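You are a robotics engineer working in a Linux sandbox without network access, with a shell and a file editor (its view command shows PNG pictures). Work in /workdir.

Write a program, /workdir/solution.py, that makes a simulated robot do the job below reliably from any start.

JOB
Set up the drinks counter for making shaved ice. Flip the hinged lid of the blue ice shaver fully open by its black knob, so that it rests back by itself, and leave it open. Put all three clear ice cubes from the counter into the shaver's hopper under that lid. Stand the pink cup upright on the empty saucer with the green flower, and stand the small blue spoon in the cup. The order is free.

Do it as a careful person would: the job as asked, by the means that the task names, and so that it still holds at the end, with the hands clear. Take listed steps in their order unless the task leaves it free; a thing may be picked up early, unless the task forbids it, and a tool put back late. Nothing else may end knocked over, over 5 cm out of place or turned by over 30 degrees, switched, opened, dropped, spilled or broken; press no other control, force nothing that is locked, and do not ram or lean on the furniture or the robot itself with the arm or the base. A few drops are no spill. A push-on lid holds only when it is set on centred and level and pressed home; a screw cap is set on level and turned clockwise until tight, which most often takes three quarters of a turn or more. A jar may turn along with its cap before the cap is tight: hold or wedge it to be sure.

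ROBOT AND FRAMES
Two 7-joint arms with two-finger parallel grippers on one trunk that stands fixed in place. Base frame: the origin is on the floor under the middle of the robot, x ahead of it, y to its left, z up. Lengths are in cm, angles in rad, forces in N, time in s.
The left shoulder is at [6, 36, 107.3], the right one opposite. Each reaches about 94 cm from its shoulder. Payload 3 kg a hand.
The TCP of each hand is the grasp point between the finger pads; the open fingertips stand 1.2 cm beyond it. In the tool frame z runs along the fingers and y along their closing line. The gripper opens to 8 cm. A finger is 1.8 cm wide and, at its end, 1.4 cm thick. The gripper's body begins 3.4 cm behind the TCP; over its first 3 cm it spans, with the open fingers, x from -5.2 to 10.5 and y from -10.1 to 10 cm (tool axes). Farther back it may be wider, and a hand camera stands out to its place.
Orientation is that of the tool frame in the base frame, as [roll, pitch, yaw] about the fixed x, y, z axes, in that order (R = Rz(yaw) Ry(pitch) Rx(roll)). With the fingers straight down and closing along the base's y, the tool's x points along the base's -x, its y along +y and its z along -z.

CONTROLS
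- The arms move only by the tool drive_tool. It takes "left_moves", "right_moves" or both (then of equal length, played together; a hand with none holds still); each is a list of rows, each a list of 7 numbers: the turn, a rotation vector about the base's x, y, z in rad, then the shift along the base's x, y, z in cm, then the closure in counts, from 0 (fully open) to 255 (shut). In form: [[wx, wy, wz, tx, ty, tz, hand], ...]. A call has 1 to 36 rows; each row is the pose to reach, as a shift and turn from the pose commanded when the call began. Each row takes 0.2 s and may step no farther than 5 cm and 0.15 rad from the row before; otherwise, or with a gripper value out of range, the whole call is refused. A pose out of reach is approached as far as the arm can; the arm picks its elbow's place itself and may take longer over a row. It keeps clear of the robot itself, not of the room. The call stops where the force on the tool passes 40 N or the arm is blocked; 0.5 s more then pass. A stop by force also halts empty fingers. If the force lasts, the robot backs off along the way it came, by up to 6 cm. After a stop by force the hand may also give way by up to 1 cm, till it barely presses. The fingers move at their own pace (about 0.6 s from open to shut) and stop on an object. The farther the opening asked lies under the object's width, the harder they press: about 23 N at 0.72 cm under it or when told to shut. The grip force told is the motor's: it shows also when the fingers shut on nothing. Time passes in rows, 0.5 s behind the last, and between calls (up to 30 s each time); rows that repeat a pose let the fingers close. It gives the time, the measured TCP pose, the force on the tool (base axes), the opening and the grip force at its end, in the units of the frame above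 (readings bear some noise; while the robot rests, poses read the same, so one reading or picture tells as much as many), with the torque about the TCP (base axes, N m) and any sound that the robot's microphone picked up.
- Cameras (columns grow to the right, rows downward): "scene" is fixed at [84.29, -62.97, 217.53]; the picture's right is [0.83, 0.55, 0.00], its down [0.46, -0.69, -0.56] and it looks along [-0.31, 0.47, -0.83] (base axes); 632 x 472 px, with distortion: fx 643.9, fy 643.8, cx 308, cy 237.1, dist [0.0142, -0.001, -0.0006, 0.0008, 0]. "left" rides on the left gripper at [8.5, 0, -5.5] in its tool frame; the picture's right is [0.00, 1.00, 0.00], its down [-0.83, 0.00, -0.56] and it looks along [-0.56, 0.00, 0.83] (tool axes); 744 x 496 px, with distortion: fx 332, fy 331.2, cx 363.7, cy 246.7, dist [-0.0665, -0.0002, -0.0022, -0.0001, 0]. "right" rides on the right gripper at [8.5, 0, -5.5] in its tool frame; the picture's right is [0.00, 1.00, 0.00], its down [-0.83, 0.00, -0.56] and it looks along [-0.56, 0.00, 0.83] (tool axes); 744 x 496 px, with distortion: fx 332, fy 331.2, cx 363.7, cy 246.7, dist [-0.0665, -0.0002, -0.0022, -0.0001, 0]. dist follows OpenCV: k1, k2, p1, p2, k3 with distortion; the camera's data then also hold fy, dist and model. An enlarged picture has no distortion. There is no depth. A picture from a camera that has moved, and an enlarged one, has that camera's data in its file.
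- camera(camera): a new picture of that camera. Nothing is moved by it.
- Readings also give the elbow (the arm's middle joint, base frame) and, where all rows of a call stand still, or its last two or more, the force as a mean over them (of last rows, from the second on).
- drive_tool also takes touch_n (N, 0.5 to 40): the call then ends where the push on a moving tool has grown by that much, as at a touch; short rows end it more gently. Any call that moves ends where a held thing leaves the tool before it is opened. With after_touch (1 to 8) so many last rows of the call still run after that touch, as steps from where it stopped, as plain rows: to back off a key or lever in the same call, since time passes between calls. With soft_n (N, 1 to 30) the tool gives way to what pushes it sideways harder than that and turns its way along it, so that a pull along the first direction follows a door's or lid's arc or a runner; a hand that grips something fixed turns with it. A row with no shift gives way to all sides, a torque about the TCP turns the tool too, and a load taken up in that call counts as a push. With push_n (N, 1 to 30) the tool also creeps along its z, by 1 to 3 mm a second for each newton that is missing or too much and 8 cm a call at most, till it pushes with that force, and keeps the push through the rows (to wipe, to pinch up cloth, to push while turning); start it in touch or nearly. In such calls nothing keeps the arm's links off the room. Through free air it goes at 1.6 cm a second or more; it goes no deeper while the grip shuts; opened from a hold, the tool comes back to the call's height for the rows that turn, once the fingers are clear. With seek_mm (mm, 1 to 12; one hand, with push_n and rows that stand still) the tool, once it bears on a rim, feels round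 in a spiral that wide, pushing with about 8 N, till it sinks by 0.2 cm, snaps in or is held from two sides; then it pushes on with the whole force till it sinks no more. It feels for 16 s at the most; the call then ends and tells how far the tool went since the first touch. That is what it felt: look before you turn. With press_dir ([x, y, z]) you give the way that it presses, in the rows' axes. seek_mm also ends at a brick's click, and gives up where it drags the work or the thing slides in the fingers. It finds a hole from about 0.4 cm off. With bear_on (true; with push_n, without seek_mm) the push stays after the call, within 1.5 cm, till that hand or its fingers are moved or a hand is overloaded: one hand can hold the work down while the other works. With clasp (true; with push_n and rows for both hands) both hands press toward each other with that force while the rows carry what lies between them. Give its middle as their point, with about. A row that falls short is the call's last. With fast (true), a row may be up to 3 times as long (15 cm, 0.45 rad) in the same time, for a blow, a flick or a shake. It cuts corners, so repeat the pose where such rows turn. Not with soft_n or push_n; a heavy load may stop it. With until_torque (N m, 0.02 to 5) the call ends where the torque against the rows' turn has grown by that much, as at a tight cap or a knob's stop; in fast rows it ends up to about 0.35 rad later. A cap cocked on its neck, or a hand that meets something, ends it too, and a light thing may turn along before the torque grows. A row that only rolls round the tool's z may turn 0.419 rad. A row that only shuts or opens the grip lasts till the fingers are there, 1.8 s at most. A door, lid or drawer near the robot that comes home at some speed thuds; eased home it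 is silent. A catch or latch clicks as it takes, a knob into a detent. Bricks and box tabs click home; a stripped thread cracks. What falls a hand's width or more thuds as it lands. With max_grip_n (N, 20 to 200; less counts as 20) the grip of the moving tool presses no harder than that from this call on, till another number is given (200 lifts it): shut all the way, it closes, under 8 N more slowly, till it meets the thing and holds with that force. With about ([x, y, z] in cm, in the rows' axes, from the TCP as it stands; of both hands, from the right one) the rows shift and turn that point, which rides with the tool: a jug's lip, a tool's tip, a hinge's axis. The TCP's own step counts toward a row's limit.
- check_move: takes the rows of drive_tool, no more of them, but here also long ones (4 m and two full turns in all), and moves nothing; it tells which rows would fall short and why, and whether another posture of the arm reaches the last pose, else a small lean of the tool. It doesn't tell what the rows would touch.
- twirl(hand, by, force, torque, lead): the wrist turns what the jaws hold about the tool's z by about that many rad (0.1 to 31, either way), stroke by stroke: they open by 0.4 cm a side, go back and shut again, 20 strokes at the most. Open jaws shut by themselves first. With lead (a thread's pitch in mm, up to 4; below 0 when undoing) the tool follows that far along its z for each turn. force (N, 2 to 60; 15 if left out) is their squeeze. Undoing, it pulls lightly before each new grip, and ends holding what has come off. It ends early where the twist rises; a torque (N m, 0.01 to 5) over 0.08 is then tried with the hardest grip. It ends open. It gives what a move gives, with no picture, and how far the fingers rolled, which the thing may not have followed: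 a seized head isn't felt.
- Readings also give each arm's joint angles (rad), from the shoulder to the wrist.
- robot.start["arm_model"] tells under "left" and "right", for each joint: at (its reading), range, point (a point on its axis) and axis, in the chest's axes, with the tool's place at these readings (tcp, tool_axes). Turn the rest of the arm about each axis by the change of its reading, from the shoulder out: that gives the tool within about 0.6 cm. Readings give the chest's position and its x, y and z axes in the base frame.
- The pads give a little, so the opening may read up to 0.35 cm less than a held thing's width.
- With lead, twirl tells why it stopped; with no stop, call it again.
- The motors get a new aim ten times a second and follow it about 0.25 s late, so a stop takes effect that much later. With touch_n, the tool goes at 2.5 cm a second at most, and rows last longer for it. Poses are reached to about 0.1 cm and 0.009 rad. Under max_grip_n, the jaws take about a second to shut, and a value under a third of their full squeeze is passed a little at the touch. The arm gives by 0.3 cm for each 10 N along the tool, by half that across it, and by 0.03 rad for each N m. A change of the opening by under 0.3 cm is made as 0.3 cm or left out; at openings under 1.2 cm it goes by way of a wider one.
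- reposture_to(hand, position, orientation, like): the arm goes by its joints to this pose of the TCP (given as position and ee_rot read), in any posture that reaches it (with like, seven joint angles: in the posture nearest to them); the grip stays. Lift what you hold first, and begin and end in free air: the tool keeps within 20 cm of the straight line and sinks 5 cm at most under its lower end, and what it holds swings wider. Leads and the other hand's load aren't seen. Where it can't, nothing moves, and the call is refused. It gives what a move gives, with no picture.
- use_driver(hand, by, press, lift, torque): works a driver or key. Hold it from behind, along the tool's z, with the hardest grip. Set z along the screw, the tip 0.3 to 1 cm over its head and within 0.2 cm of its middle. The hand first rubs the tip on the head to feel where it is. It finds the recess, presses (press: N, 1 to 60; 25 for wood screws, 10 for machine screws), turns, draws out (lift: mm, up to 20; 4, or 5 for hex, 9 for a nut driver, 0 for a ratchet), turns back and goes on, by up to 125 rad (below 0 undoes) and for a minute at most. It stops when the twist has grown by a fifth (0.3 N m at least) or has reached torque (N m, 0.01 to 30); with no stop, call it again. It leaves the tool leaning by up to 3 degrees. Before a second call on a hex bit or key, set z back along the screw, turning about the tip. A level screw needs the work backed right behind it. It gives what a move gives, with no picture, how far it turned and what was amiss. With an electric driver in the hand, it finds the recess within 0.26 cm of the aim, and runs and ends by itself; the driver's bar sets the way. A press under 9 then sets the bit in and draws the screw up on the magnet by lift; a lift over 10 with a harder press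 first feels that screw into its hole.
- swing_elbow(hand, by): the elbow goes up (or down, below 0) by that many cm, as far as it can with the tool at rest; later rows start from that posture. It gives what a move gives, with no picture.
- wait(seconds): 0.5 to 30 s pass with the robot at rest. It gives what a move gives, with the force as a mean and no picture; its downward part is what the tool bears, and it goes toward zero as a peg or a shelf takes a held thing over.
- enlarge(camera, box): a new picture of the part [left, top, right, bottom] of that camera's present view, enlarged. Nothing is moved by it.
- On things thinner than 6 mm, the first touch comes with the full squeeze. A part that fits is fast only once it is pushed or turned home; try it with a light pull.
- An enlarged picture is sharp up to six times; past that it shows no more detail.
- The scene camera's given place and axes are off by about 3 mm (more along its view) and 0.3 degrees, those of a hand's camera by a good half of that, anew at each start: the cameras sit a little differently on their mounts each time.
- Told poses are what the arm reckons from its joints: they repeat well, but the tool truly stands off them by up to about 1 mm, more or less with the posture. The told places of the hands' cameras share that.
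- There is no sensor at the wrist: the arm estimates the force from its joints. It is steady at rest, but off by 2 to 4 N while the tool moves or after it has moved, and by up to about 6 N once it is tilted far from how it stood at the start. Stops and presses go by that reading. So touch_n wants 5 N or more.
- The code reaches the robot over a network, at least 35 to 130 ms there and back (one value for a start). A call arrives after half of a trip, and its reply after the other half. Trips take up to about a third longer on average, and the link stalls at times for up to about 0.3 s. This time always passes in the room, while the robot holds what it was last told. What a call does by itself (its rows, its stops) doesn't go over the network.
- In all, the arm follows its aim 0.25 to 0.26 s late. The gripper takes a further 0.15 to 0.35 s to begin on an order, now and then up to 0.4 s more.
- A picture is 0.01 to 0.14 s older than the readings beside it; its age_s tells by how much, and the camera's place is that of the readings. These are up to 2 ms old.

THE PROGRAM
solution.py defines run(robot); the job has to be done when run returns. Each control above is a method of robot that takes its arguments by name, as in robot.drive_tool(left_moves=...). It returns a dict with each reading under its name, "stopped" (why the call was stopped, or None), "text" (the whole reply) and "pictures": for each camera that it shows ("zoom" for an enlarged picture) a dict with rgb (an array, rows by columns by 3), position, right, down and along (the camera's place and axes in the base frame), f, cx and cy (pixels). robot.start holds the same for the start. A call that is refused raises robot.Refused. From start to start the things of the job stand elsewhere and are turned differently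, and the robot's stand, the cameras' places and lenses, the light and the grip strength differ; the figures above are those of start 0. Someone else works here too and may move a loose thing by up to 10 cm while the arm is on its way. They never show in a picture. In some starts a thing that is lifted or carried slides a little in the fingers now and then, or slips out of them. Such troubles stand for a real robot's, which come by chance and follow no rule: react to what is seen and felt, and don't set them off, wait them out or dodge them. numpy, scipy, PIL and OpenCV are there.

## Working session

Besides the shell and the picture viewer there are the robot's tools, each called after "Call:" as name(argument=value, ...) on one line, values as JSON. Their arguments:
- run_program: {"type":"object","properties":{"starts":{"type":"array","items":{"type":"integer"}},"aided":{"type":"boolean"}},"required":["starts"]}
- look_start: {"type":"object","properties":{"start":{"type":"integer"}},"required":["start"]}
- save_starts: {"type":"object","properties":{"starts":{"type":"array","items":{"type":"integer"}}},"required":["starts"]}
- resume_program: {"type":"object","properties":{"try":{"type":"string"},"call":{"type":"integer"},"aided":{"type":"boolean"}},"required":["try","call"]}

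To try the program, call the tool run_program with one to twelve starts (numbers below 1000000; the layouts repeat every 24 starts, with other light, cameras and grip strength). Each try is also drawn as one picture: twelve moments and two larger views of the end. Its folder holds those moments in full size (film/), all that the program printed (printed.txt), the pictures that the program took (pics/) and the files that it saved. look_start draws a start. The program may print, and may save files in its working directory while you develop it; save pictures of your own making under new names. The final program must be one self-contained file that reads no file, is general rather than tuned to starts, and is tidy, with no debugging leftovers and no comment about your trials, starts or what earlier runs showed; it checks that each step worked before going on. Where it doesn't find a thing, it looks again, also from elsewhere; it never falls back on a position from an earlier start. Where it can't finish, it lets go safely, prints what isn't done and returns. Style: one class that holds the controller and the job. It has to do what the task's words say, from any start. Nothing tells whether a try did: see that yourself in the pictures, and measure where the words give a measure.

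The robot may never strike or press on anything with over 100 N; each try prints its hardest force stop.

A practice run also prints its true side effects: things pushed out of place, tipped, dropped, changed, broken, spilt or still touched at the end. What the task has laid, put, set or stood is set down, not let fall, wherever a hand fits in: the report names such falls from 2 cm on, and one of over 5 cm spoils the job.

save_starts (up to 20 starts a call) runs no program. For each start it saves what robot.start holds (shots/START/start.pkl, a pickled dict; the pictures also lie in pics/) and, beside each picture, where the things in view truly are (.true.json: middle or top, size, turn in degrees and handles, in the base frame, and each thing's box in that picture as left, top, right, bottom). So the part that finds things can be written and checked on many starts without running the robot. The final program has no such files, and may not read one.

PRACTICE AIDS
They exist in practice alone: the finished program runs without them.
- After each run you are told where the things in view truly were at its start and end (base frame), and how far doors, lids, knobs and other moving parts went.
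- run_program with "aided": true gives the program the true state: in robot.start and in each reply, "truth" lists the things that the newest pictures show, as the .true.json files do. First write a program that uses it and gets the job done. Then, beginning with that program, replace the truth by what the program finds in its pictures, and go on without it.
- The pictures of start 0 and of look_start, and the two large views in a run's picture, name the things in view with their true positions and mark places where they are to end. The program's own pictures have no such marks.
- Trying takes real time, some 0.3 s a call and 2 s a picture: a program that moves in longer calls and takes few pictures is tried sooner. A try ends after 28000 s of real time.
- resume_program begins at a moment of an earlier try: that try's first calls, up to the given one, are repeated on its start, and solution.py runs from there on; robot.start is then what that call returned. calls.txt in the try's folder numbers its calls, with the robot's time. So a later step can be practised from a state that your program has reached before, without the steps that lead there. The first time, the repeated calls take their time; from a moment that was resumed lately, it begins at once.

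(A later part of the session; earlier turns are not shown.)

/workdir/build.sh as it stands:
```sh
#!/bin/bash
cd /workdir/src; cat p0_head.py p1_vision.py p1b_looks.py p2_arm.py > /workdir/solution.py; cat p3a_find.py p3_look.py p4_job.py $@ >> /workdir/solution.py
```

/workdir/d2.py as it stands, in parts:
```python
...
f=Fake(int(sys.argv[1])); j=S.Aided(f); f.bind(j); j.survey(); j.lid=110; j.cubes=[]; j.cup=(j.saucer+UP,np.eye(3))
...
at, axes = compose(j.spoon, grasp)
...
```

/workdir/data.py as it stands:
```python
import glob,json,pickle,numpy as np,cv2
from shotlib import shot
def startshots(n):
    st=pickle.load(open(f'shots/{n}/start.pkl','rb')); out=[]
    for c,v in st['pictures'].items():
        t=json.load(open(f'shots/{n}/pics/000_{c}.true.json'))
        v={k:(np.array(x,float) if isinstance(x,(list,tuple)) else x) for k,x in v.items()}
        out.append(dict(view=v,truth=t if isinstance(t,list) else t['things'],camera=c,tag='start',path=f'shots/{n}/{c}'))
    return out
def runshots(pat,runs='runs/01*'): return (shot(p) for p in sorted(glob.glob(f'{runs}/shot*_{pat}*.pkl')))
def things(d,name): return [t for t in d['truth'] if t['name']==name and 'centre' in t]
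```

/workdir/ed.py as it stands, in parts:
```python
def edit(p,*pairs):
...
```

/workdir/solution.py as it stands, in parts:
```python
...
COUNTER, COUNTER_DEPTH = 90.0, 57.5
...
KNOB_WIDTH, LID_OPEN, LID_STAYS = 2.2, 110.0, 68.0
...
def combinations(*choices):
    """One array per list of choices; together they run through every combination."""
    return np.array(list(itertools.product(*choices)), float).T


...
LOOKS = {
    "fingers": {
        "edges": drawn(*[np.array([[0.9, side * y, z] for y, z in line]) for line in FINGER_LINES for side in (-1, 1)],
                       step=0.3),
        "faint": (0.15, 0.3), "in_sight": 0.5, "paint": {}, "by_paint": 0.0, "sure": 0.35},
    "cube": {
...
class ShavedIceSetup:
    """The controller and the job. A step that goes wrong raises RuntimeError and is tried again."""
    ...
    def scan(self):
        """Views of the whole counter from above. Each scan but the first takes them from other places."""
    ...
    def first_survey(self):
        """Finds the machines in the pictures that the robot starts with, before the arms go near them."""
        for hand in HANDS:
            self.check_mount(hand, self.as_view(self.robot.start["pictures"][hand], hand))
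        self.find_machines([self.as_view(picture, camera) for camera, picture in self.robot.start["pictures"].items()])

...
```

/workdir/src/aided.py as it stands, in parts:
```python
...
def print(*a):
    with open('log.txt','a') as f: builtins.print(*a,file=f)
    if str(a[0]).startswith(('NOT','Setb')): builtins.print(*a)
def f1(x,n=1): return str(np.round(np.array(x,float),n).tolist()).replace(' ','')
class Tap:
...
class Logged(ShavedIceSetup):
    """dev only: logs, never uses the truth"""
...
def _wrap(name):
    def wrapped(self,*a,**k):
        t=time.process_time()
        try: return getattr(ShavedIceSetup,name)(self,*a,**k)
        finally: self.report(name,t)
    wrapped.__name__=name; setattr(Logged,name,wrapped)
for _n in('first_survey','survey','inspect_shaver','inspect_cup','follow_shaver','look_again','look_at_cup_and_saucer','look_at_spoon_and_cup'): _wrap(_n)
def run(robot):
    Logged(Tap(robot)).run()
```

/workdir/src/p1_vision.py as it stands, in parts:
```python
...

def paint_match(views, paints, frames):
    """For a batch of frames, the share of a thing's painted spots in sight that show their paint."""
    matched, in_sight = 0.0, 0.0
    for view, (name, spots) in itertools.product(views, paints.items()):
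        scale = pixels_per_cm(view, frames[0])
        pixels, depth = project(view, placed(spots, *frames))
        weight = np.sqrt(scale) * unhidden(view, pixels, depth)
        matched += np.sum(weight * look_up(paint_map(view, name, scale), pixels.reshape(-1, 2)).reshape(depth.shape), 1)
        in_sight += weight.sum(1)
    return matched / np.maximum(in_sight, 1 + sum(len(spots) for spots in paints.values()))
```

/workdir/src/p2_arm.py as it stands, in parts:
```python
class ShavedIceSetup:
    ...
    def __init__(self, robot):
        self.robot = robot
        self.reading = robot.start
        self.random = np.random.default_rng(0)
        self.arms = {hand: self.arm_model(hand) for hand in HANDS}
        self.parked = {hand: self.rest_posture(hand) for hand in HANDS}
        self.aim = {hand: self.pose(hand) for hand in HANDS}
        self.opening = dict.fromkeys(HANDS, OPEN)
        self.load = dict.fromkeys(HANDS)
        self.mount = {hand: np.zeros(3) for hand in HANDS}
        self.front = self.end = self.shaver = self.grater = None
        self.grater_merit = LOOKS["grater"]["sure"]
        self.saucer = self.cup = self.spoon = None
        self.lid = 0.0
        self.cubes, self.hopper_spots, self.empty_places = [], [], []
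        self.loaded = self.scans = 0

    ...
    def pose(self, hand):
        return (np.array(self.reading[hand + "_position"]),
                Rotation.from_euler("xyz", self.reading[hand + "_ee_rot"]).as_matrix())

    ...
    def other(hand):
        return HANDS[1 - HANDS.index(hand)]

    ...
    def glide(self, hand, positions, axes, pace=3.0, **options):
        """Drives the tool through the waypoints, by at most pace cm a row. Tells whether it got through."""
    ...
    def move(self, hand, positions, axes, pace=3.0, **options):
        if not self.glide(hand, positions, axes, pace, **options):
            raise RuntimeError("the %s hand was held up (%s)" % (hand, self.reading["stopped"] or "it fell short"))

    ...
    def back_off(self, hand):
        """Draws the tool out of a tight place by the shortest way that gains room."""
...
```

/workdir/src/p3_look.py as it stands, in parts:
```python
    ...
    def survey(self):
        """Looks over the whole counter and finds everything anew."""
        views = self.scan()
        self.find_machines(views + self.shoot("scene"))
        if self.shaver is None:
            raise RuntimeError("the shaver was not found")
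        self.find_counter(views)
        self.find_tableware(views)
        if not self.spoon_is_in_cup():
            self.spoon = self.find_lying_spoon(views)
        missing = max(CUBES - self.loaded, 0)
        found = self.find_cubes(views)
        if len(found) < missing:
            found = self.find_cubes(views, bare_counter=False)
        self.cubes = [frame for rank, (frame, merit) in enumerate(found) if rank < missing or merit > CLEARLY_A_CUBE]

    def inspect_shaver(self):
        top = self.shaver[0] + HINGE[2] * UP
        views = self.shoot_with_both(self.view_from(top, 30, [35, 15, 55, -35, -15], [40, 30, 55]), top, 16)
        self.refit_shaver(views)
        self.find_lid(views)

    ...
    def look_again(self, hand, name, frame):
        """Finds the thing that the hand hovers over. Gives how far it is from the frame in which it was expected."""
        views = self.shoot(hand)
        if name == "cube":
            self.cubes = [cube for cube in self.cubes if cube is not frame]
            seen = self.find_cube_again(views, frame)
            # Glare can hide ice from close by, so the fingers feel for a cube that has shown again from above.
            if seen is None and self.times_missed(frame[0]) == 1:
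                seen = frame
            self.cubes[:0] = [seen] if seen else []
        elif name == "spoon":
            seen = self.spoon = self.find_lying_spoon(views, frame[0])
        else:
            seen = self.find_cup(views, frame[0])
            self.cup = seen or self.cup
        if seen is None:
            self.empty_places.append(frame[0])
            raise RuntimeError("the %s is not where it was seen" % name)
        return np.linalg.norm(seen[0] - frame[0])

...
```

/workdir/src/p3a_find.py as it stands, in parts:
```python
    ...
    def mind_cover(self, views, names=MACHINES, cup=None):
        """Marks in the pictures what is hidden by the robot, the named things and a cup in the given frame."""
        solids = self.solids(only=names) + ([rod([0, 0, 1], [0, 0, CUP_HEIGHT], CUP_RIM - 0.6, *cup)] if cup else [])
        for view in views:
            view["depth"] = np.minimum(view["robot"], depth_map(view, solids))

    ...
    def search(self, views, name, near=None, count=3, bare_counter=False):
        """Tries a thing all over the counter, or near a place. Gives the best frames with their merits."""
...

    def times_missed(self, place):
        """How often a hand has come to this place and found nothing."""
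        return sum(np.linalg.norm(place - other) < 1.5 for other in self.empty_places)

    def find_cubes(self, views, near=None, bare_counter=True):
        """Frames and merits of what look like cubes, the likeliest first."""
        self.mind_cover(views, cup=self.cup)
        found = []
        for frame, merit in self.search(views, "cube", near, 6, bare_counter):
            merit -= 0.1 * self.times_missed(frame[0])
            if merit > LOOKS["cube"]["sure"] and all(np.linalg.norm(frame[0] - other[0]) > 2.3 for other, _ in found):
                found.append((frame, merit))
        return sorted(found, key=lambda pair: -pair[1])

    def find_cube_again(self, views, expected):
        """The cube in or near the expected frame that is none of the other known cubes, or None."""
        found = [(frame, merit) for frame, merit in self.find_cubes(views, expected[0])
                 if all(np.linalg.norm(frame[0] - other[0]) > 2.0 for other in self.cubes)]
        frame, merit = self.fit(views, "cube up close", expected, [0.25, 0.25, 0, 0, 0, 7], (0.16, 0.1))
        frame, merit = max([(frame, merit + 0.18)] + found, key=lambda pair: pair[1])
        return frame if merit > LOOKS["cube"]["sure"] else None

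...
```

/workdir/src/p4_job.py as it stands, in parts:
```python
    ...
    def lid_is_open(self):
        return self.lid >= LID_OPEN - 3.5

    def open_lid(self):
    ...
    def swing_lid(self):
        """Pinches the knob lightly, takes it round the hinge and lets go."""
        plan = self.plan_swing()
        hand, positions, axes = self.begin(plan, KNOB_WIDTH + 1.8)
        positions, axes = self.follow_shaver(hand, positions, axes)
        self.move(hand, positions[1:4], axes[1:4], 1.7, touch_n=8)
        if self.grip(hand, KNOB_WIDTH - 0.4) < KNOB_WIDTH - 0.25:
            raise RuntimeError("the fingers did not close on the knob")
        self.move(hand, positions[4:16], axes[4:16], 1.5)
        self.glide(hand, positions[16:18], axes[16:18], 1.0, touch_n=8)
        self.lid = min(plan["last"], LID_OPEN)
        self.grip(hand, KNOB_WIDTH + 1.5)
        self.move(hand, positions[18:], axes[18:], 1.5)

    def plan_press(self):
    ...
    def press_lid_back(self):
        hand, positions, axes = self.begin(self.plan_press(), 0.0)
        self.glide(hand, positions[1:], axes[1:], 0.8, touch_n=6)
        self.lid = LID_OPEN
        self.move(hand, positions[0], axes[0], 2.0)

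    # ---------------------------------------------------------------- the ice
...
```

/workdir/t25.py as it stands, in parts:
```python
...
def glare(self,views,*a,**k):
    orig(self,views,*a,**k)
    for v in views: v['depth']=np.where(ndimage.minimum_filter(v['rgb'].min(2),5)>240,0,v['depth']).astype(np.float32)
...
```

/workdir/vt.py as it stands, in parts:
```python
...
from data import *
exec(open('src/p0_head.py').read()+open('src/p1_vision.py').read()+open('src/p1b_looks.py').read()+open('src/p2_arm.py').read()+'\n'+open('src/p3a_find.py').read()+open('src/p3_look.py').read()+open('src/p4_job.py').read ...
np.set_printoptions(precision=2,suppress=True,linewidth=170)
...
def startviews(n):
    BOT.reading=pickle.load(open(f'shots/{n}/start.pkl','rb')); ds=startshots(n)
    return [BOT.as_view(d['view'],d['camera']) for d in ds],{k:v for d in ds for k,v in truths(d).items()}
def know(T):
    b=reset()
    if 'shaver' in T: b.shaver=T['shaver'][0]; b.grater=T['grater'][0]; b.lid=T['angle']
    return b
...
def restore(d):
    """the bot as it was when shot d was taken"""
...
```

View /workdir/v/a.png

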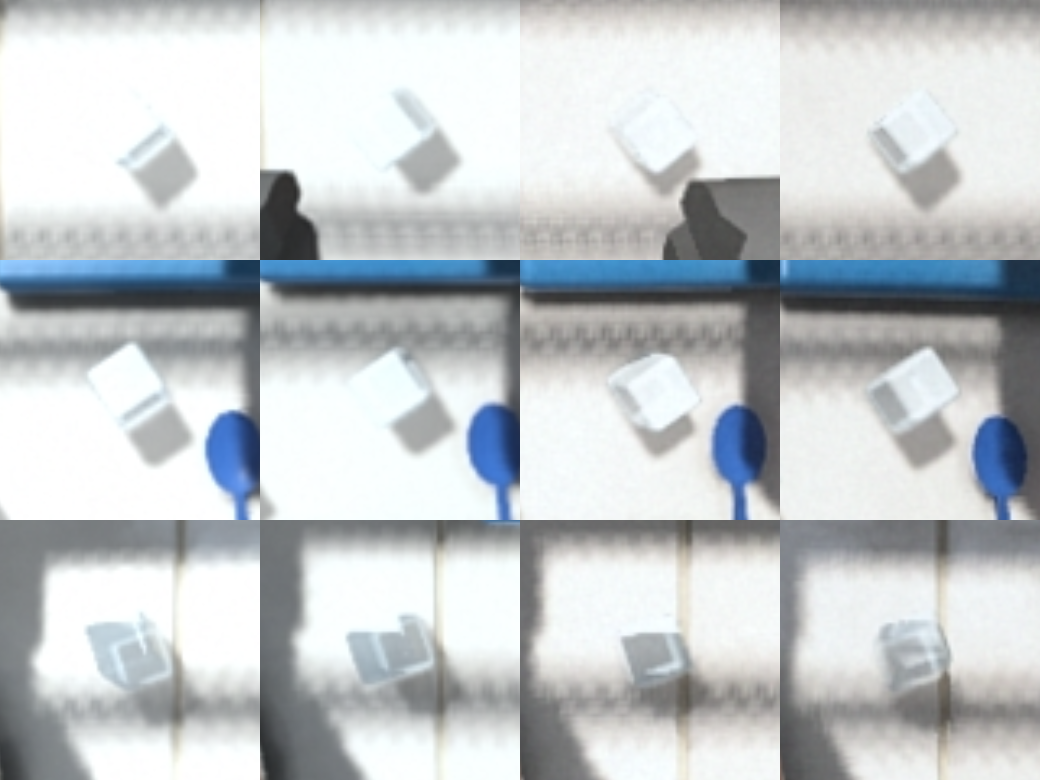

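```bash
cd /workdir && ./build.sh && cat >> solution.py <<'E'


def run(robot):
    b = ShavedIceSetup(robot)
    b.first_survey()
    o = b.shoot
    n = [0]
    def shoot(camera, *a):
        v = o(camera, *a)
        n[0] += 1
        cv2.imwrite("full%d.png" % n[0], v[0]["rgb"][..., ::-1])
        z = o(camera, np.array([45.9, -1.8, 91.3]), 6)
        if z:
            cv2.imwrite("zoom%d.png" % n[0], z[0]["rgb"][..., ::-1])
        return v
    b.shoot = shoot
    b.scan()
E
```

```text
(no output)
```

Call:
run_program(starts=[83], aided=true)

```text
start 83: the program ran to its end; ended at 20 s after 14 calls; force stops 0; side effects: none; picture: runs/014_start83/film.png
truly, at the start (base frame, cm): ice shaver lid middle [64.8, -13.0, 116.5], turned to -0.0 degrees (shut 0.0, open 110.0); ice cube middle [45.9, -1.8, 91.3], turned -141.0 degrees; ice cube middle [50.2, -10.5, 91.3], turned 34.0 degrees; ice cube middle [54.9, 6.8, 91.3], turned 110.0 degrees; sundae cup middle [46.5, -26.8, 93.3], turned 155.0 degrees; talavera saucer middle [47.9, 21.4, 91.0], turned -6.0 degrees; enamel spoon middle [42.3, -15.9, 90.2], turned 6.0 degrees; sundae cup top [46.5, -26.8, 90.4], turned 155.0 degrees; ice shaver crank middle [65.0, -23.5, 114.4], turned to 0.0 degrees (shut 0.0, open 360.0)
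truly, at the end (base frame, cm): ice shaver lid middle [64.8, -13.0, 116.5], turned to -0.0 degrees (shut 0.0, open 110.0); ice cube middle [45.9, -1.8, 91.3], turned -141.0 degrees; ice cube middle [50.2, -10.5, 91.3], turned 34.0 degrees; ice cube middle [54.9, 6.8, 91.3], turned 110.0 degrees; sundae cup middle [46.5, -26.8, 93.3], turned 155.0 degrees; talavera saucer middle [47.9, 21.4, 91.0], turned -6.0 degrees; enamel spoon middle [42.3, -15.9, 90.2], turned 6.0 degrees; sundae cup top [46.5, -26.8, 90.4], turned 155.0 degrees
truly, parts that move: ice shaver lid turns from 0 (shut) to 110 (open) degrees: -0 at the start, -0 to -0 on the way, -0 at the end; ice shaver crank turns from 0 (shut) to 360 (open) degrees: 0 at the start, 0 to 0 on the way, 0 at the end; rotary grater crank turns from 0 (shut) to 360 (open) degrees: 0 at the start, 0 to 0 on the way, 0 at the end
```

```bash
cd /workdir && ./build.sh && rm -f v/a.png && python3 - <<'E'
import cv2,numpy as np
r=lambda n:cv2.resize(cv2.imread('runs/014_start83/'+n+'.png'),(560,373),interpolation=cv2.INTER_AREA)
cv2.imwrite('v/a.png',np.vstack([np.hstack([r('full%d'%i),r('zoom%d'%i)]) for i in (1,2,4)]))
E
```

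```text
(no output)
```

View /workdir/v/a.png

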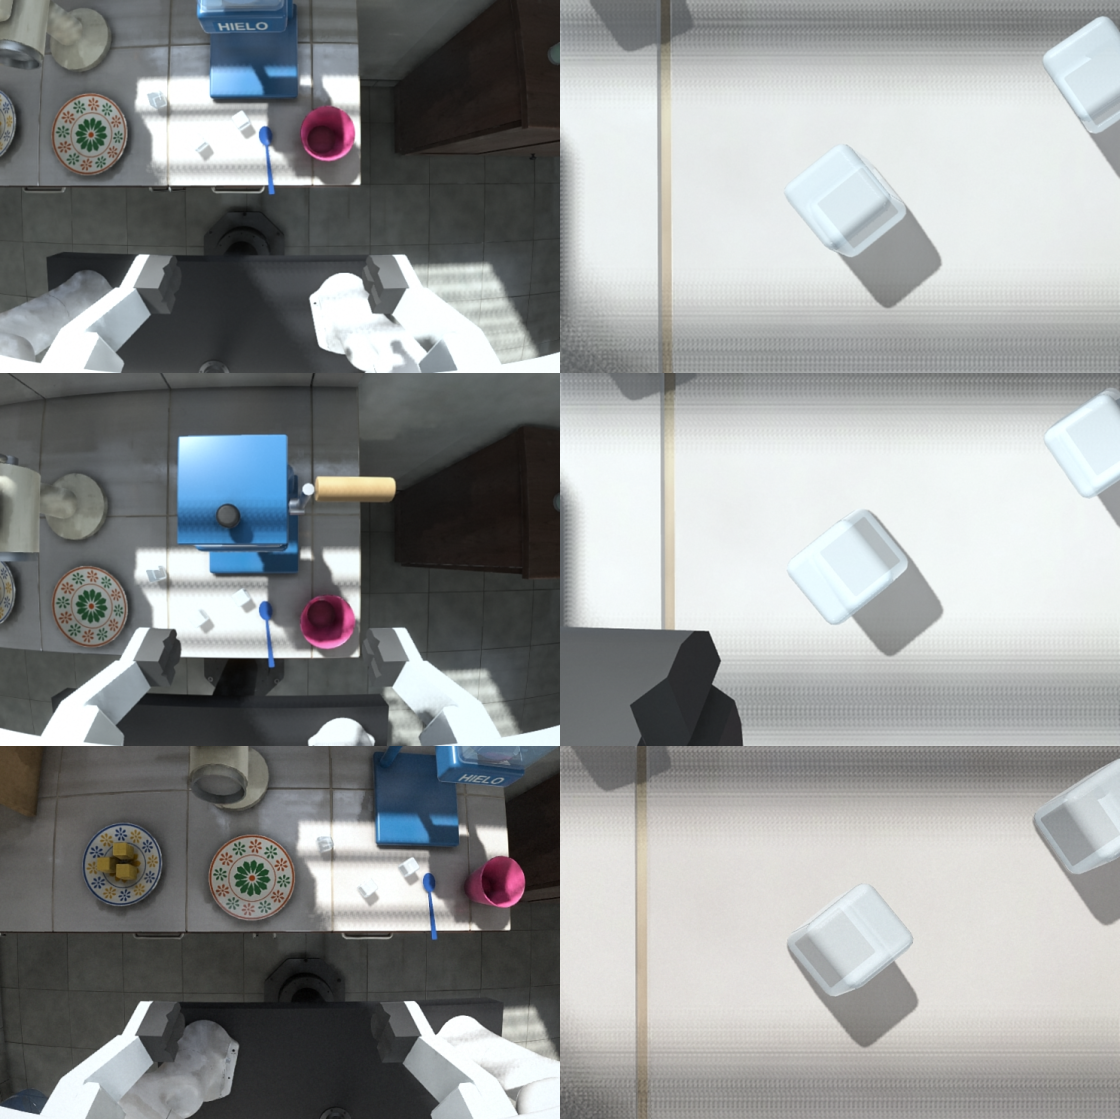

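```bash
cd /workdir && python3 - <<'E'
from ed import edit
edit('p3_look.py','''            seen = self.find_cube_again(views, frame)
            # Glare can hide ice from close by, so the fingers feel for a cube that has shown again from above.
            if seen is None and self.times_missed(frame[0]) == 1:
                seen = frame
''','''            seen = self.find_cube_again(views, frame) or self.find_cube_again(self.shoot(hand, frame[0], 5), frame)
''','''            found = self.find_cubes(views, bare_counter=False)
''','''            found = distinct(found + self.find_cubes(views, bare_counter=False) + self.comb_for_cubes())
''','''    def inspect_shaver(self):
''','''    def comb_for_cubes(self):
        """Searches the counter piece by piece in enlarged pictures, which are exposed anew and so get past glare."""
        found = []
        for x, y in combinations(self.front + np.arange(7, 52, 14), np.arange(self.end + 10, 45, 20)).T:
            place = np.array([x, y, COUNTER])
            views = self.shoot("left", place, 10) + self.shoot("right", place, 10)
            found += self.find_cubes(views, place, bare_counter=False) if views else []
        return found

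    def inspect_shaver(self):
''')
edit('p3a_find.py',('    def times_missed','    def find_cube_again'),'''    def find_cubes(self, views, near=None, bare_counter=True):
        """Frames and merits of what look like cubes, the likeliest first. Places found empty count for less."""
        self.mind_cover(views, cup=self.cup)
        found = [(frame, merit - 0.1 * sum(np.linalg.norm(frame[0] - place) < 1.5 for place in self.empty_places))
                 for frame, merit in self.search(views, "cube", near, 6, bare_counter)]
        return distinct([(frame, merit) for frame, merit in found if merit > LOOKS["cube"]["sure"]])

''')
edit('p1_vision.py','''def paint_match(''','''def distinct(found):
    """Of frames with their merits, the best one at each place, the best of all first."""
    kept = []
    for frame, merit in sorted(found, key=lambda pair: -pair[1]):
        if all(np.linalg.norm(frame[0] - other[0]) > 2.3 for other, _ in kept):
            kept.append((frame, merit))
    return kept


def paint_match(''')
edit('p4_job.py','''        return self.lid >= LID_OPEN - 3.5
''','''        """The pictures need to show this only roughly once the lid has been felt on its stop."""
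        return self.lid >= LID_OPEN - (8.0 if self.lid_felt_home else 3.5)
''','''        self.lid = LID_OPEN
        self.move(hand, positions[0], axes[0], 2.0)
''','''        self.lid, self.lid_felt_home = LID_OPEN, np.linalg.norm(self.pose(hand)[0] - positions[-1]) < 1.0
        self.move(hand, positions[0], axes[0], 2.0)
''','''        self.move(hand, positions[18:], axes[18:], 1.5)
''','''        if not self.glide(hand, positions[18:], axes[18:], 1.5):
            self.back_off(hand)
''')
edit('p2_arm.py','''        self.lid = 0.0
''','''        self.lid, self.lid_felt_home = 0.0, False
''')
s=open('src/p1_vision.py').read()
i=s.index('def distinct('); j=s.index('def paint_match(')
s=s[:i]+s[j:]+s[i:j]; open('src/p1_vision.py','w').write(s)
edit('aided.py',"'look_at_spoon_and_cup'): _wrap(_n)","'look_at_spoon_and_cup'): _wrap(_n)\ndef _comb(self):\n    t=time.process_time(); F=ShavedIceSetup.comb_for_cubes(self); print('  comb %.1f'%(time.process_time()-t),[(f1(f[0]),round(float(m),2)) for f,m in sorted(F,key=lambda p:-p[1])]); return F\nLogged.comb_for_cubes=_comb")
E
./build.sh; python3 lint.py; awk 'length>120{print FILENAME":"FNR": "length}' src/p*.py; ./build.sh aided.py; cat >> solution.py <<'E'

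def run(robot):
    b=Logged(Tap(robot)); b.first_survey(); b.survey(); b.comb_for_cubes()
E
```

```text
unused ['__init__']
no doc ['__init__', 'run', 'passable', 'edge']
[(28331, 545)]
```

Call:
run_program(starts=[83,73,67,80], aided=true)

```text
start 83: the program ran to its end; ended at 47 s after 67 calls; force stops 0; side effects: none; picture: runs/015_start83/film.png
truly, at the start (base frame, cm): ice shaver lid middle [64.8, -13.0, 116.5], turned to -0.0 degrees (shut 0.0, open 110.0); ice cube middle [45.9, -1.8, 91.3], turned -141.0 degrees; ice cube middle [50.2, -10.5, 91.3], turned 34.0 degrees; ice cube middle [54.9, 6.8, 91.3], turned 110.0 degrees; sundae cup middle [46.5, -26.8, 93.3], turned 155.0 degrees; talavera saucer middle [47.9, 21.4, 91.0], turned -6.0 degrees; enamel spoon middle [42.3, -15.9, 90.2], turned 6.0 degrees; sundae cup top [46.5, -26.8, 90.4], turned 155.0 degrees; ice shaver crank middle [65.0, -23.5, 114.4], turned to 0.0 degrees (shut 0.0, open 360.0)
truly, at the end (base frame, cm): ice shaver lid middle [64.8, -13.0, 116.5], turned to -0.0 degrees (shut 0.0, open 110.0); ice cube middle [45.9, -1.8, 91.3], turned -141.0 degrees; ice shaver hopper top [65.0, -13.0, 110.4], turned -90.0 degrees; ice cube middle [50.2, -10.5, 91.3], turned 34.0 degrees; ice cube middle [54.9, 6.8, 91.3], turned 110.0 degrees; sundae cup middle [46.5, -26.8, 93.3], turned 155.0 degrees; talavera saucer middle [47.9, 21.4, 91.0], turned -6.0 degrees; enamel spoon middle [42.3, -15.9, 90.2], turned 6.0 degrees; sundae cup top [46.5, -26.8, 90.4], turned 155.0 degrees
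truly, parts that move: ice shaver lid turns from 0 (shut) to 110 (open) degrees: -0 at the start, -0 to -0 on the way, -0 at the end; ice shaver crank turns from 0 (shut) to 360 (open) degrees: 0 at the start, 0 to 0 on the way, 0 at the end; rotary grater crank turns from 0 (shut) to 360 (open) degrees: 0 at the start, 0 to 0 on the way, 0 at the end

start 73: the program ran to its end; ended at 38 s after 39 calls; force stops 0; side effects: none; picture: runs/015_start73/film.png
truly, at the start (base frame, cm): ice shaver lid middle [74.5, -3.0, 116.5], turned to -0.0 degrees (shut 0.0, open 110.0); ice cube middle [60.2, 17.4, 91.3], turned 169.0 degrees; ice shaver hopper top [74.7, -3.0, 110.4], turned -90.0 degrees; ice cube middle [39.8, 15.8, 91.3], turned 167.0 degrees; ice cube middle [85.1, 14.1, 91.3], turned -109.0 degrees; sundae cup middle [40.7, -17.5, 93.3], turned 25.0 degrees; talavera saucer middle [44.8, 27.9, 91.0], turned 176.0 degrees; enamel spoon middle [44.7, 3.4, 90.2], turned -50.0 degrees; sundae cup top [40.7, -17.5, 90.4], turned 25.0 degrees; ice shaver crank middle [74.7, -13.5, 114.4], turned to -0.0 degrees (shut 0.0, open 360.0)
truly, at the end (base frame, cm): ice shaver lid middle [74.5, -3.0, 116.5], turned to -0.0 degrees (shut 0.0, open 110.0); ice cube middle [60.2, 17.4, 91.3], turned 169.0 degrees; ice shaver hopper top [74.7, -3.0, 110.4], turned -90.0 degrees; ice cube middle [39.8, 15.8, 91.3], turned 167.0 degrees; ice cube middle [85.1, 14.1, 91.3], turned -109.0 degrees; sundae cup middle [40.7, -17.5, 93.3], turned 25.0 degrees; talavera saucer middle [44.8, 27.9, 91.0], turned 176.0 degrees; enamel spoon middle [44.7, 3.4, 90.2], turned -50.0 degrees; sundae cup top [40.7, -17.5, 90.4], turned 25.0 degrees
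truly, parts that move: ice shaver lid turns from 0 (shut) to 110 (open) degrees: -0 at the start, -0 to -0 on the way, -0 at the end; ice shaver crank turns from 0 (shut) to 360 (open) degrees: -0 at the start, -0 to -0 on the way, -0 at the end; rotary grater crank turns from 0 (shut) to 360 (open) degrees: -0 at the start, -0 to -0 on the way, -0 at the end

start 67: the program ran to its end; ended at 39 s after 39 calls; force stops 0; side effects: none; picture: runs/015_start67/film.png
truly, at the start (base frame, cm): ice shaver lid middle [64.8, -13.0, 116.5], turned to -0.0 degrees (shut 0.0, open 110.0); ice cube middle [47.4, -7.8, 91.3], turned 4.0 degrees; ice cube middle [56.6, 1.6, 91.3], turned -90.0 degrees; ice cube middle [42.0, 8.1, 91.3], turned 19.0 degrees; sundae cup middle [42.2, -25.9, 93.3], turned 51.0 degrees; talavera saucer middle [43.8, 25.5, 91.0], turned 85.0 degrees; enamel spoon middle [39.7, -5.6, 90.2], turned 70.0 degrees; sundae cup top [42.2, -25.9, 90.4], turned 51.0 degrees; ice shaver crank middle [65.0, -23.5, 114.4], turned to 0.0 degrees (shut 0.0, open 360.0)
truly, at the end (base frame, cm): ice shaver lid middle [64.8, -13.0, 116.5], turned to -0.0 degrees (shut 0.0, open 110.0); ice cube middle [47.4, -7.8, 91.3], turned 4.0 degrees; ice shaver hopper top [65.0, -13.0, 110.4], turned -90.0 degrees; ice cube middle [56.6, 1.6, 91.3], turned -90.0 degrees; ice cube middle [42.0, 8.1, 91.3], turned 19.0 degrees; sundae cup middle [42.2, -25.9, 93.3], turned 51.0 degrees; talavera saucer middle [43.8, 25.5, 91.0], turned 85.0 degrees; enamel spoon middle [39.7, -5.6, 90.2], turned 70.0 degrees; sundae cup top [42.2, -25.9, 90.4], turned 51.0 degrees
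truly, parts that move: ice shaver lid turns from 0 (shut) to 110 (open) degrees: -0 at the start, -0 to -0 on the way, -0 at the end; ice shaver crank turns from 0 (shut) to 360 (open) degrees: 0 at the start, 0 to 0 on the way, 0 at the end; rotary grater crank turns from 0 (shut) to 360 (open) degrees: 0 at the start, 0 to 0 on the way, 0 at the end

start 80: the program ran to its end; ended at 41 s after 43 calls; force stops 0; side effects: none; picture: runs/015_start80/film.png
truly, at the start (base frame, cm): ice shaver lid middle [68.4, -3.0, 116.5], turned to -0.0 degrees (shut 0.0, open 110.0); ice cube middle [53.9, 6.4, 91.3], turned 178.0 degrees; ice shaver hopper top [68.6, -3.0, 110.4], turned -90.0 degrees; ice cube middle [40.8, 16.5, 91.3], turned -68.0 degrees; ice cube middle [78.8, 23.8, 91.3], turned 36.0 degrees; sundae cup middle [52.1, -18.4, 93.3], turned -85.0 degrees; talavera saucer middle [47.4, 33.0, 91.0], turned -120.0 degrees; enamel spoon middle [65.3, -20.0, 90.2], turned -130.0 degrees; sundae cup top [52.1, -18.4, 90.4], turned -85.0 degrees
truly, at the end (base frame, cm): ice shaver lid middle [68.4, -3.0, 116.5], turned to -0.0 degrees (shut 0.0, open 110.0); ice cube middle [53.9, 6.4, 91.3], turned 178.0 degrees; ice cube middle [40.8, 16.5, 91.3], turned -68.0 degrees; ice cube middle [78.8, 23.8, 91.3], turned 36.0 degrees; sundae cup middle [52.1, -18.4, 93.3], turned -85.0 degrees; talavera saucer middle [47.4, 33.0, 91.0], turned -120.0 degrees; enamel spoon middle [65.3, -20.0, 90.2], turned -130.0 degrees; sundae cup top [52.1, -18.4, 90.4], turned -85.0 degrees
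truly, parts that move: ice shaver lid turns from 0 (shut) to 110 (open) degrees: -0 at the start, -0 to -0 on the way, -0 at the end; ice shaver crank turns from 0 (shut) to 360 (open) degrees: -0 at the start, -0 to -0 on the way, -0 at the end; street window right first slat turns from 0 (shut) to 88 (open) degrees: 0 at the start, 0 to 0 on the way, 0 at the end; rotary grater crank turns from 0 (shut) to 360 (open) degrees: 0 at the start, 0 to 0 on the way, 0 at the end; street window left first slat turns from 0 (shut) to 88 (open) degrees: 0 at the start, 0 to 0 on the way, 0 at the end
```

```bash
cd /workdir && ./build.sh aided.py; for s in 83 73 67 80; do grep -E "comb|survey" runs/015_start$s/log.txt | sed 's/.*| cubes/cubes/' | cut -c1-700; done
```

```text
  first_survey t=0 cpu=2.6 | shaver e[-0.2,0.2,0.0] m[0.5,0.5] | grater NONE m[0.29,0.26]
  comb 7.1 [('[50.2,-10.7,91.3]', 0.83), ('[50.1,-10.5,91.3]', 0.76), ('[50.1,-10.5,91.3]', 0.76), ('[54.8,6.9,91.3]', 0.76), ('[45.8,-1.8,91.3]', 0.71), ('[50.1,-10.6,91.3]', 0.7), ('[45.8,-1.8,91.3]', 0.69), ('[54.8,6.7,91.3]', 0.66), ('[54.7,6.6,91.3]', 0.66), ('[45.8,-1.8,91.3]', 0.64)]
cubes [-0.0,-0.2,0.0] [-0.1,0.1,0.0] [-0.1,-0.0,0.0] m[0.83,0.76,0.76,0.76,0.71,0.7,0.69] front 36.5 end -23.0
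  comb 6.7 [('[50.2,-10.7,91.3]', 0.82), ('[50.1,-10.5,91.3]', 0.77), ('[54.8,6.9,91.3]', 0.77), ('[50.1,-10.5,91.3]', 0.76), ('[45.8,-1.8,91.3]', 0.71), ('[45.8,-1.8,91.3]', 0.7), ('[50.2,-10.6,91.3]', 0.7), ('[54.8,6.7,91.3]', 0.66), ('[54.8,6.7,91.3]', 0.66), ('[45.8,-1.9,91.3]', 0.64)]
  first_survey t=0 cpu=2.8 | shaver e[-0.2,-0.1,0.0] m[0.56,0.56] | grater e[-0.7,-0.2,0.0] m[0.43,0.43]
cubes [0.1,0.1,0.0] [0.1,0.1,0.0] [0.1,0.1,0.0] m[0.93,0.82,0.82,0.4,0.4,0.39] front 31.5 end -22.5
  comb 7.0 [('[39.5,15.4,91.3]', 0.89), ('[84.6,13.8,91.3]', 0.75), ('[84.6,13.8,91.3]', 0.72), ('[39.6,15.9,91.3]', 0.66), ('[39.8,15.9,91.3]', 0.62), ('[60.1,17.5,91.3]', 0.6), ('[60.1,17.5,91.3]', 0.6), ('[60.1,17.5,91.3]', 0.58), ('[60.1,17.5,91.3]', 0.57)]
  first_survey t=0 cpu=2.3 | shaver e[0.1,0.1,0.0] m[0.54,0.54] | grater e[-0.2,0.0,0.0] m[0.49,0.49]
cubes [0.2,0.0,0.0] [0.2,0.0,0.0] [0.2,0.0,0.0] m[0.83,0.81,0.78,0.6,0.54,0.47] front 36.5 end -23.0
  comb 6.9 [('[42.1,7.7,91.3]', 0.79), ('[56.8,1.5,91.3]', 0.76), ('[56.8,1.5,91.3]', 0.72), ('[56.8,1.5,91.3]', 0.71), ('[56.8,1.4,91.3]', 0.7), ('[42.1,8.0,91.3]', 0.68), ('[42.1,8.0,91.3]', 0.67), ('[47.5,-8.1,91.3]', 0.62), ('[38.6,-25.3,91.3]', 0.55)]
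  first_survey t=0 cpu=2.9 | shaver e[-0.2,0.1,0.0] m[0.52,0.52] | grater e[-0.1,-0.0,0.0] m[0.44,0.44]
cubes [-0.0,0.0,0.0] [-0.0,0.0,0.0] [-0.0,0.0,0.0] m[0.87,0.76,0.71,0.45,0.41,0.4] front 26.5 end -23.0
  comb 8.0 [('[40.8,16.3,91.3]', 0.67), ('[40.7,16.4,91.3]', 0.67), ('[40.8,16.3,91.3]', 0.66), ('[40.8,16.3,91.3]', 0.6), ('[78.9,23.7,91.3]', 0.6), ('[53.9,6.3,91.3]', 0.6), ('[53.9,6.2,91.3]', 0.58)]
```

```bash
cd /workdir && for r in runs/01[123]_*; do echo ${r#runs/} $(grep -E "survey t" $r/log.txt | grep -o "grater [^|]*" | sed 's/grater //; s/,0.0\]/]/' | head -3); done; ls runs/013_start83/pics | head -5; cat t12.py | cut -c1-220
```

```text
011_start48 e[-0.3,-0.3] m[0.38,0.14] e[0.3,0.1] m[0.31,0.19] e[0.2,0.0] m[0.32,0.32]
011_start49 e[-0.0,-0.0] m[0.4,0.28] e[0.2,0.2] m[0.45,0.45] e[0.2,0.0] m[0.43,0.43]
011_start50 e[-0.1,0.2] m[0.48,0.48] e[-0.3,0.2] m[0.43,0.43] e[-0.1,0.2] m[0.44,0.33]
011_start51 e[0.1,-0.1] m[0.42,0.42] e[-0.2,-0.1] m[0.4,0.4] e[-0.1,-0.1] m[0.41,0.4]
011_start52 e[-0.2,-0.3] m[0.44,0.2] e[-0.1,-0.1] m[0.43,0.23] e[-0.1,-0.0] m[0.41,0.24]
011_start53 e[-0.2,-0.1] m[0.42,0.24] e[-0.2,0.0] m[0.35,0.21] e[-0.2,0.0] m[0.36,0.22]
011_start54 e[-0.2,-0.0] m[0.45,0.3] e[0.1,0.0] m[0.46,0.29] e[0.0,0.0] m[0.46,0.23]
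011_start55 e[-0.1,-0.2] m[0.38,0.32] e[0.0,-0.1] m[0.38,0.34] e[0.1,-0.1] m[0.39,0.25]
011_start56 e[0.2,-0.1] m[0.41,0.41] e[-0.6,0.3] m[0.34,0.29] e[-0.3,0.1] m[0.36,0.35]
011_start57 e[0.0,0.1] m[0.36,0.26] e[0.2,0.1] m[0.34,0.29] e[0.2,0.1] m[0.34,0.34]
011_start58 e[-0.3,-0.1] m[0.48,0.3] e[-0.2,-0.0] m[0.41,0.29] e[-0.2,0.1] m[0.43,0.29]
011_start59 e[0.2,-0.2] m[0.42,0.25] e[0.1,-0.1] m[0.4,0.24] e[-0.0,-0.1] m[0.43,0.3]
012_start60 e[0.0,-0.0] m[0.42,0.42] e[-0.3,-0.3] m[0.4,0.4] e[-0.2,-0.1] m[0.4,0.23]
012_start61 e[-0.2,-0.2] m[0.47,0.47] e[-0.2,-0.1] m[0.43,0.25] e[-0.2,-0.2] m[0.44,0.24]
012_start62 e[-0.3,-0.0] m[0.44,0.39] e[-0.1,-0.1] m[0.39,0.39] e[-0.1,-0.2] m[0.39,0.39]
012_start63 e[0.0,-0.1] m[0.38,0.26] e[-0.1,-0.0] m[0.42,0.24] e[-0.1,0.1] m[0.4,0.24]
012_start64 e[0.1,0.1] m[0.48,0.48] e[-0.1,0.1] m[0.46,0.45] e[0.1,0.2] m[0.46,0.45]
012_start65 e[-0.1,-0.0] m[0.36,0.17] e[0.1,0.1] m[0.3,0.22] e[0.1,0.1] m[0.3,0.25]
012_start66 e[0.1,0.1] m[0.44,0.44] e[-0.1,0.0] m[0.42,0.33] e[-0.2,0.0] m[0.42,0.42]
012_start67 e[-0.2,0.0] m[0.49,0.49] e[-0.0,0.1] m[0.46,0.46] e[0.0,0.1] m[0.44,0.23]
012_start68 e[-0.2,-0.0] m[0.46,0.45] e[-0.0,-0.1] m[0.44,0.44] e[-0.1,-0.0] m[0.43,0.43]
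012_start69 e[0.1,0.1] m[0.44,0.44] e[-0.1,0.2] m[0.41,0.28] e[-0.1,0.2] m[0.42,0.28]
012_start70 e[0.0,0.0] m[0.46,0.25] e[0.0,0.0] m[0.28,0.26] e[-19.8,23.2] m[0.31,0.3]
012_start71 e[-0.1,0.4] m[0.43,0.43] e[0.1,-0.3] m[0.44,0.44] e[0.1,-0.2] m[0.45,0.45]
013_start72 e[-0.2,-0.0] m[0.47,0.3] e[-0.2,-0.0] m[0.44,0.34] e[-0.2,-0.0] m[0.45,0.45]
013_start73 e[-0.7,-0.2] m[0.43,0.43] e[-0.7,-0.2] m[0.43,0.43] e[-0.7,-0.2] m[0.41,0.41]
013_start74 e[-0.1,-0.4] m[0.39,0.29] e[-0.3,-0.0] m[0.39,0.27] e[-0.3,-0.0] m[0.38,0.26]
013_start75 e[-0.2,-0.1] m[0.44,0.44] e[0.0,-0.3] m[0.44,0.44] e[0.0,-0.3] m[0.45,0.45]
013_start76 e[-0.0,-0.1] m[0.38,0.23] e[-0.0,-0.1] m[0.37,0.26] e[-0.0,-0.1] m[0.37,0.29]
013_start77 e[-0.2,-0.2] m[0.4,0.28] e[0.1,-0.1] m[0.42,0.42] e[0.1,0.0] m[0.44,0.24]
013_start78 e[-0.1,-0.3] m[0.41,0.41] e[-0.1,-0.3] m[0.36,0.16] e[-0.1,-0.3] m[0.37,0.13]
013_start79 e[-0.2,-0.3] m[0.44,0.44] e[-0.2,-0.3] m[0.43,0.43] e[0.2,0.1] m[0.45,0.45]
013_start80 e[-0.1,-0.0] m[0.44,0.44] e[-0.1,-0.0] m[0.42,0.29] e[-0.1,-0.0] m[0.41,0.29]
013_start81 e[-0.0,0.2] m[0.42,0.38] e[-0.1,-0.1] m[0.43,0.33] e[-0.1,-0.1] m[0.41,0.22]
013_start82 e[-0.2,-0.1] m[0.42,0.24] e[-0.2,-0.1] m[0.41,0.4] e[-0.2,-0.1] m[0.41,0.21]
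013_start83 NONE m[0.29,0.26] e[-0.2,-0.3] m[0.35,0.26] e[-0.2,-0.3] m[0.31,0.28]
000_left.json
000_left.png
000_right.json
000_right.png
000_scene.json
from vt import *
import sys
def square(h,z): return np.array([[-3.95+a*h,b*h,z] for a,b in ((-1,-1),(1,-1),(1,1),(-1,1),(-1,-1))])
V={}
base=[roller([0, 0, 0], [0, 0, 1], 7), roller([5.5, 0, 23], [11.8, 0, 23], 1.2)]
V['a']=np.r_[outline(*base,roller([-11.2,0,15.5],[3,0,15.5],4.2),block([-7.35,-3.45,19],[-0.55,3.45,25.5]),step=1.0),drawn(square(2.95,25.5),step=1.0)]
V['b']=np.r_[outline(*base,roller([-11.2,0,15.5],[-9.8,0,15.5],4.0),step=1.0),drawn(square(2.95,25.5),square(3.35,25.5),step=1.0)]
V['c']=np.r_[outline(*base,roller([-11.2,0,15.5],[3,0,15.5],4.2),step=1.0),drawn(square(2.95,25.5),step=1.0)]
S=[startviews(n) for n in (0,1,6,13,15,19,5,10,3,8)]
for k,e in V.items():
    faint=[(0.15,0.1),(0.08,0.05)][int(sys.argv[1])]
    LOOKS['grater']['edges']=e; LOOKS['grater']['faint']=faint; o=''
    for vs,T in S:
        b=know(T); b.mind_cover(vs,['shaver','lid']); F=b.search(vs,'grater',count=6); g=T['grater'][0][0]
        o+=' %.2f/%.2f'%(max([m for f,m in F if np.linalg.norm(f[0]-g)<1.5],default=0),max([m for f,m in F if np.linalg.norm(f[0]-g)>4],default=0))
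    print(k,faint,o,flush=True)
```

Call:
save_starts(starts=[48,53,55,56,57,65,70,72,81,83])

```text
shots/48: start.pkl, pics/000_scene.true.json, pics/000_right.true.json, pics/000_left.true.json
shots/53: start.pkl, pics/000_scene.true.json, pics/000_right.true.json, pics/000_left.true.json
shots/55: start.pkl, pics/000_scene.true.json, pics/000_right.true.json, pics/000_left.true.json
shots/56: start.pkl, pics/000_scene.true.json, pics/000_right.true.json, pics/000_left.true.json
shots/57: start.pkl, pics/000_scene.true.json, pics/000_right.true.json, pics/000_left.true.json
shots/65: start.pkl, pics/000_scene.true.json, pics/000_right.true.json, pics/000_left.true.json
shots/70: start.pkl, pics/000_scene.true.json, pics/000_right.true.json, pics/000_left.true.json
shots/72: start.pkl, pics/000_scene.true.json, pics/000_right.true.json, pics/000_left.true.json
shots/81: start.pkl, pics/000_scene.true.json, pics/000_right.true.json, pics/000_left.true.json
shots/83: start.pkl, pics/000_scene.true.json, pics/000_right.true.json, pics/000_left.true.json
```

```bash
cd /workdir && cat > t27.py <<'E'
from vt import *
import sys
for n in (48,53,55,56,57,65,70,72,81,83)[int(sys.argv[1])::2]:
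    run=glob.glob('runs/01[123]_start%d'%n)[0]
    ds=list(runshots('scan',run))[:4]+list(runshots('survey',run))[:1]; V=[restore(d) for d in ds]
    S,T=startviews(n); b=know(T); b.lid=0.0; g=T['grater'][0][0]; b.grater=None; o=''
    b.mind_cover(S+V,['shaver','lid'])
    for vs in (S,V,S+V):
        t=time.process_time(); F=b.search(vs,'grater',count=5)
        fa=max([(m,tuple(f[0][:2].round())) for f,m in F if np.linalg.norm(f[0]-g)>4],default=(0,0))
        o+=' | %.2f/%.2f %s %.1fs'%(max([m for f,m in F if np.linalg.norm(f[0]-g)<1.5],default=0),fa[0],np.array(fa[1]),time.process_time()-t)
    print(n,g,o,flush=True)
E
python3 t27.py 0 > o0 2>&1 & python3 t27.py 1 > o1 2>&1; wait; cat o0 o1
```

```text
48 [64. 30. 90.]  | 0.38/0.17 [46. 52.] 1.2s | 0.31/0.19 [48. 53.] 1.8s | 0.33/0.15 [44. 54.] 2.3s
55 [64. 30. 90.]  | 0.37/0.32 [43. 53.] 1.5s | 0.38/0.35 [45. 51.] 2.4s | 0.37/0.31 [43. 54.] 3.1s
57 [64. 30. 90.]  | 0.36/0.26 [43. 54.] 1.5s | 0.34/0.30 [48. 54.] 1.9s | 0.35/0.29 [43. 54.] 2.3s
70 [82. 25. 90.]  | 0.46/0.25 [54. 60.] 1.0s | 0.00/0.29 [66. 47.] 2.0s | 0.42/0.29 [66. 47.] 3.3s
81 [64. 30. 90.]  | 0.42/0.38 [44. 55.] 1.9s | 0.43/0.34 [43. 51.] 1.9s | 0.41/0.34 [43. 54.] 4.1s
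53 [59. 25. 90.]  | 0.42/0.24 [45. 48.] 1.2s | 0.36/0.22 [43. 51.] 2.5s | 0.38/0.23 [39. 47.] 3.5s
56 [72.6 35.  90. ]  | 0.41/0.19 [75. 28.] 1.7s | 0.34/0.29 [57. 59.] 2.3s | 0.35/0.20 [52. 61.] 2.7s
65 [69. 30. 90.]  | 0.36/0.17 [49. 54.] 1.9s | 0.30/0.22 [48. 52.] 1.8s | 0.33/0.19 [48. 53.] 2.3s
72 [64. 30. 90.]  | 0.47/0.30 [43. 55.] 2.5s | 0.44/0.34 [43. 53.] 3.3s | 0.45/0.30 [43. 55.] 5.8s
83 [69. 25. 90.]  | 0.29/0.27 [52. 46.] 1.1s | 0.35/0.24 [50. 46.] 1.8s | 0.31/0.24 [48. 50.] 2.2s
```

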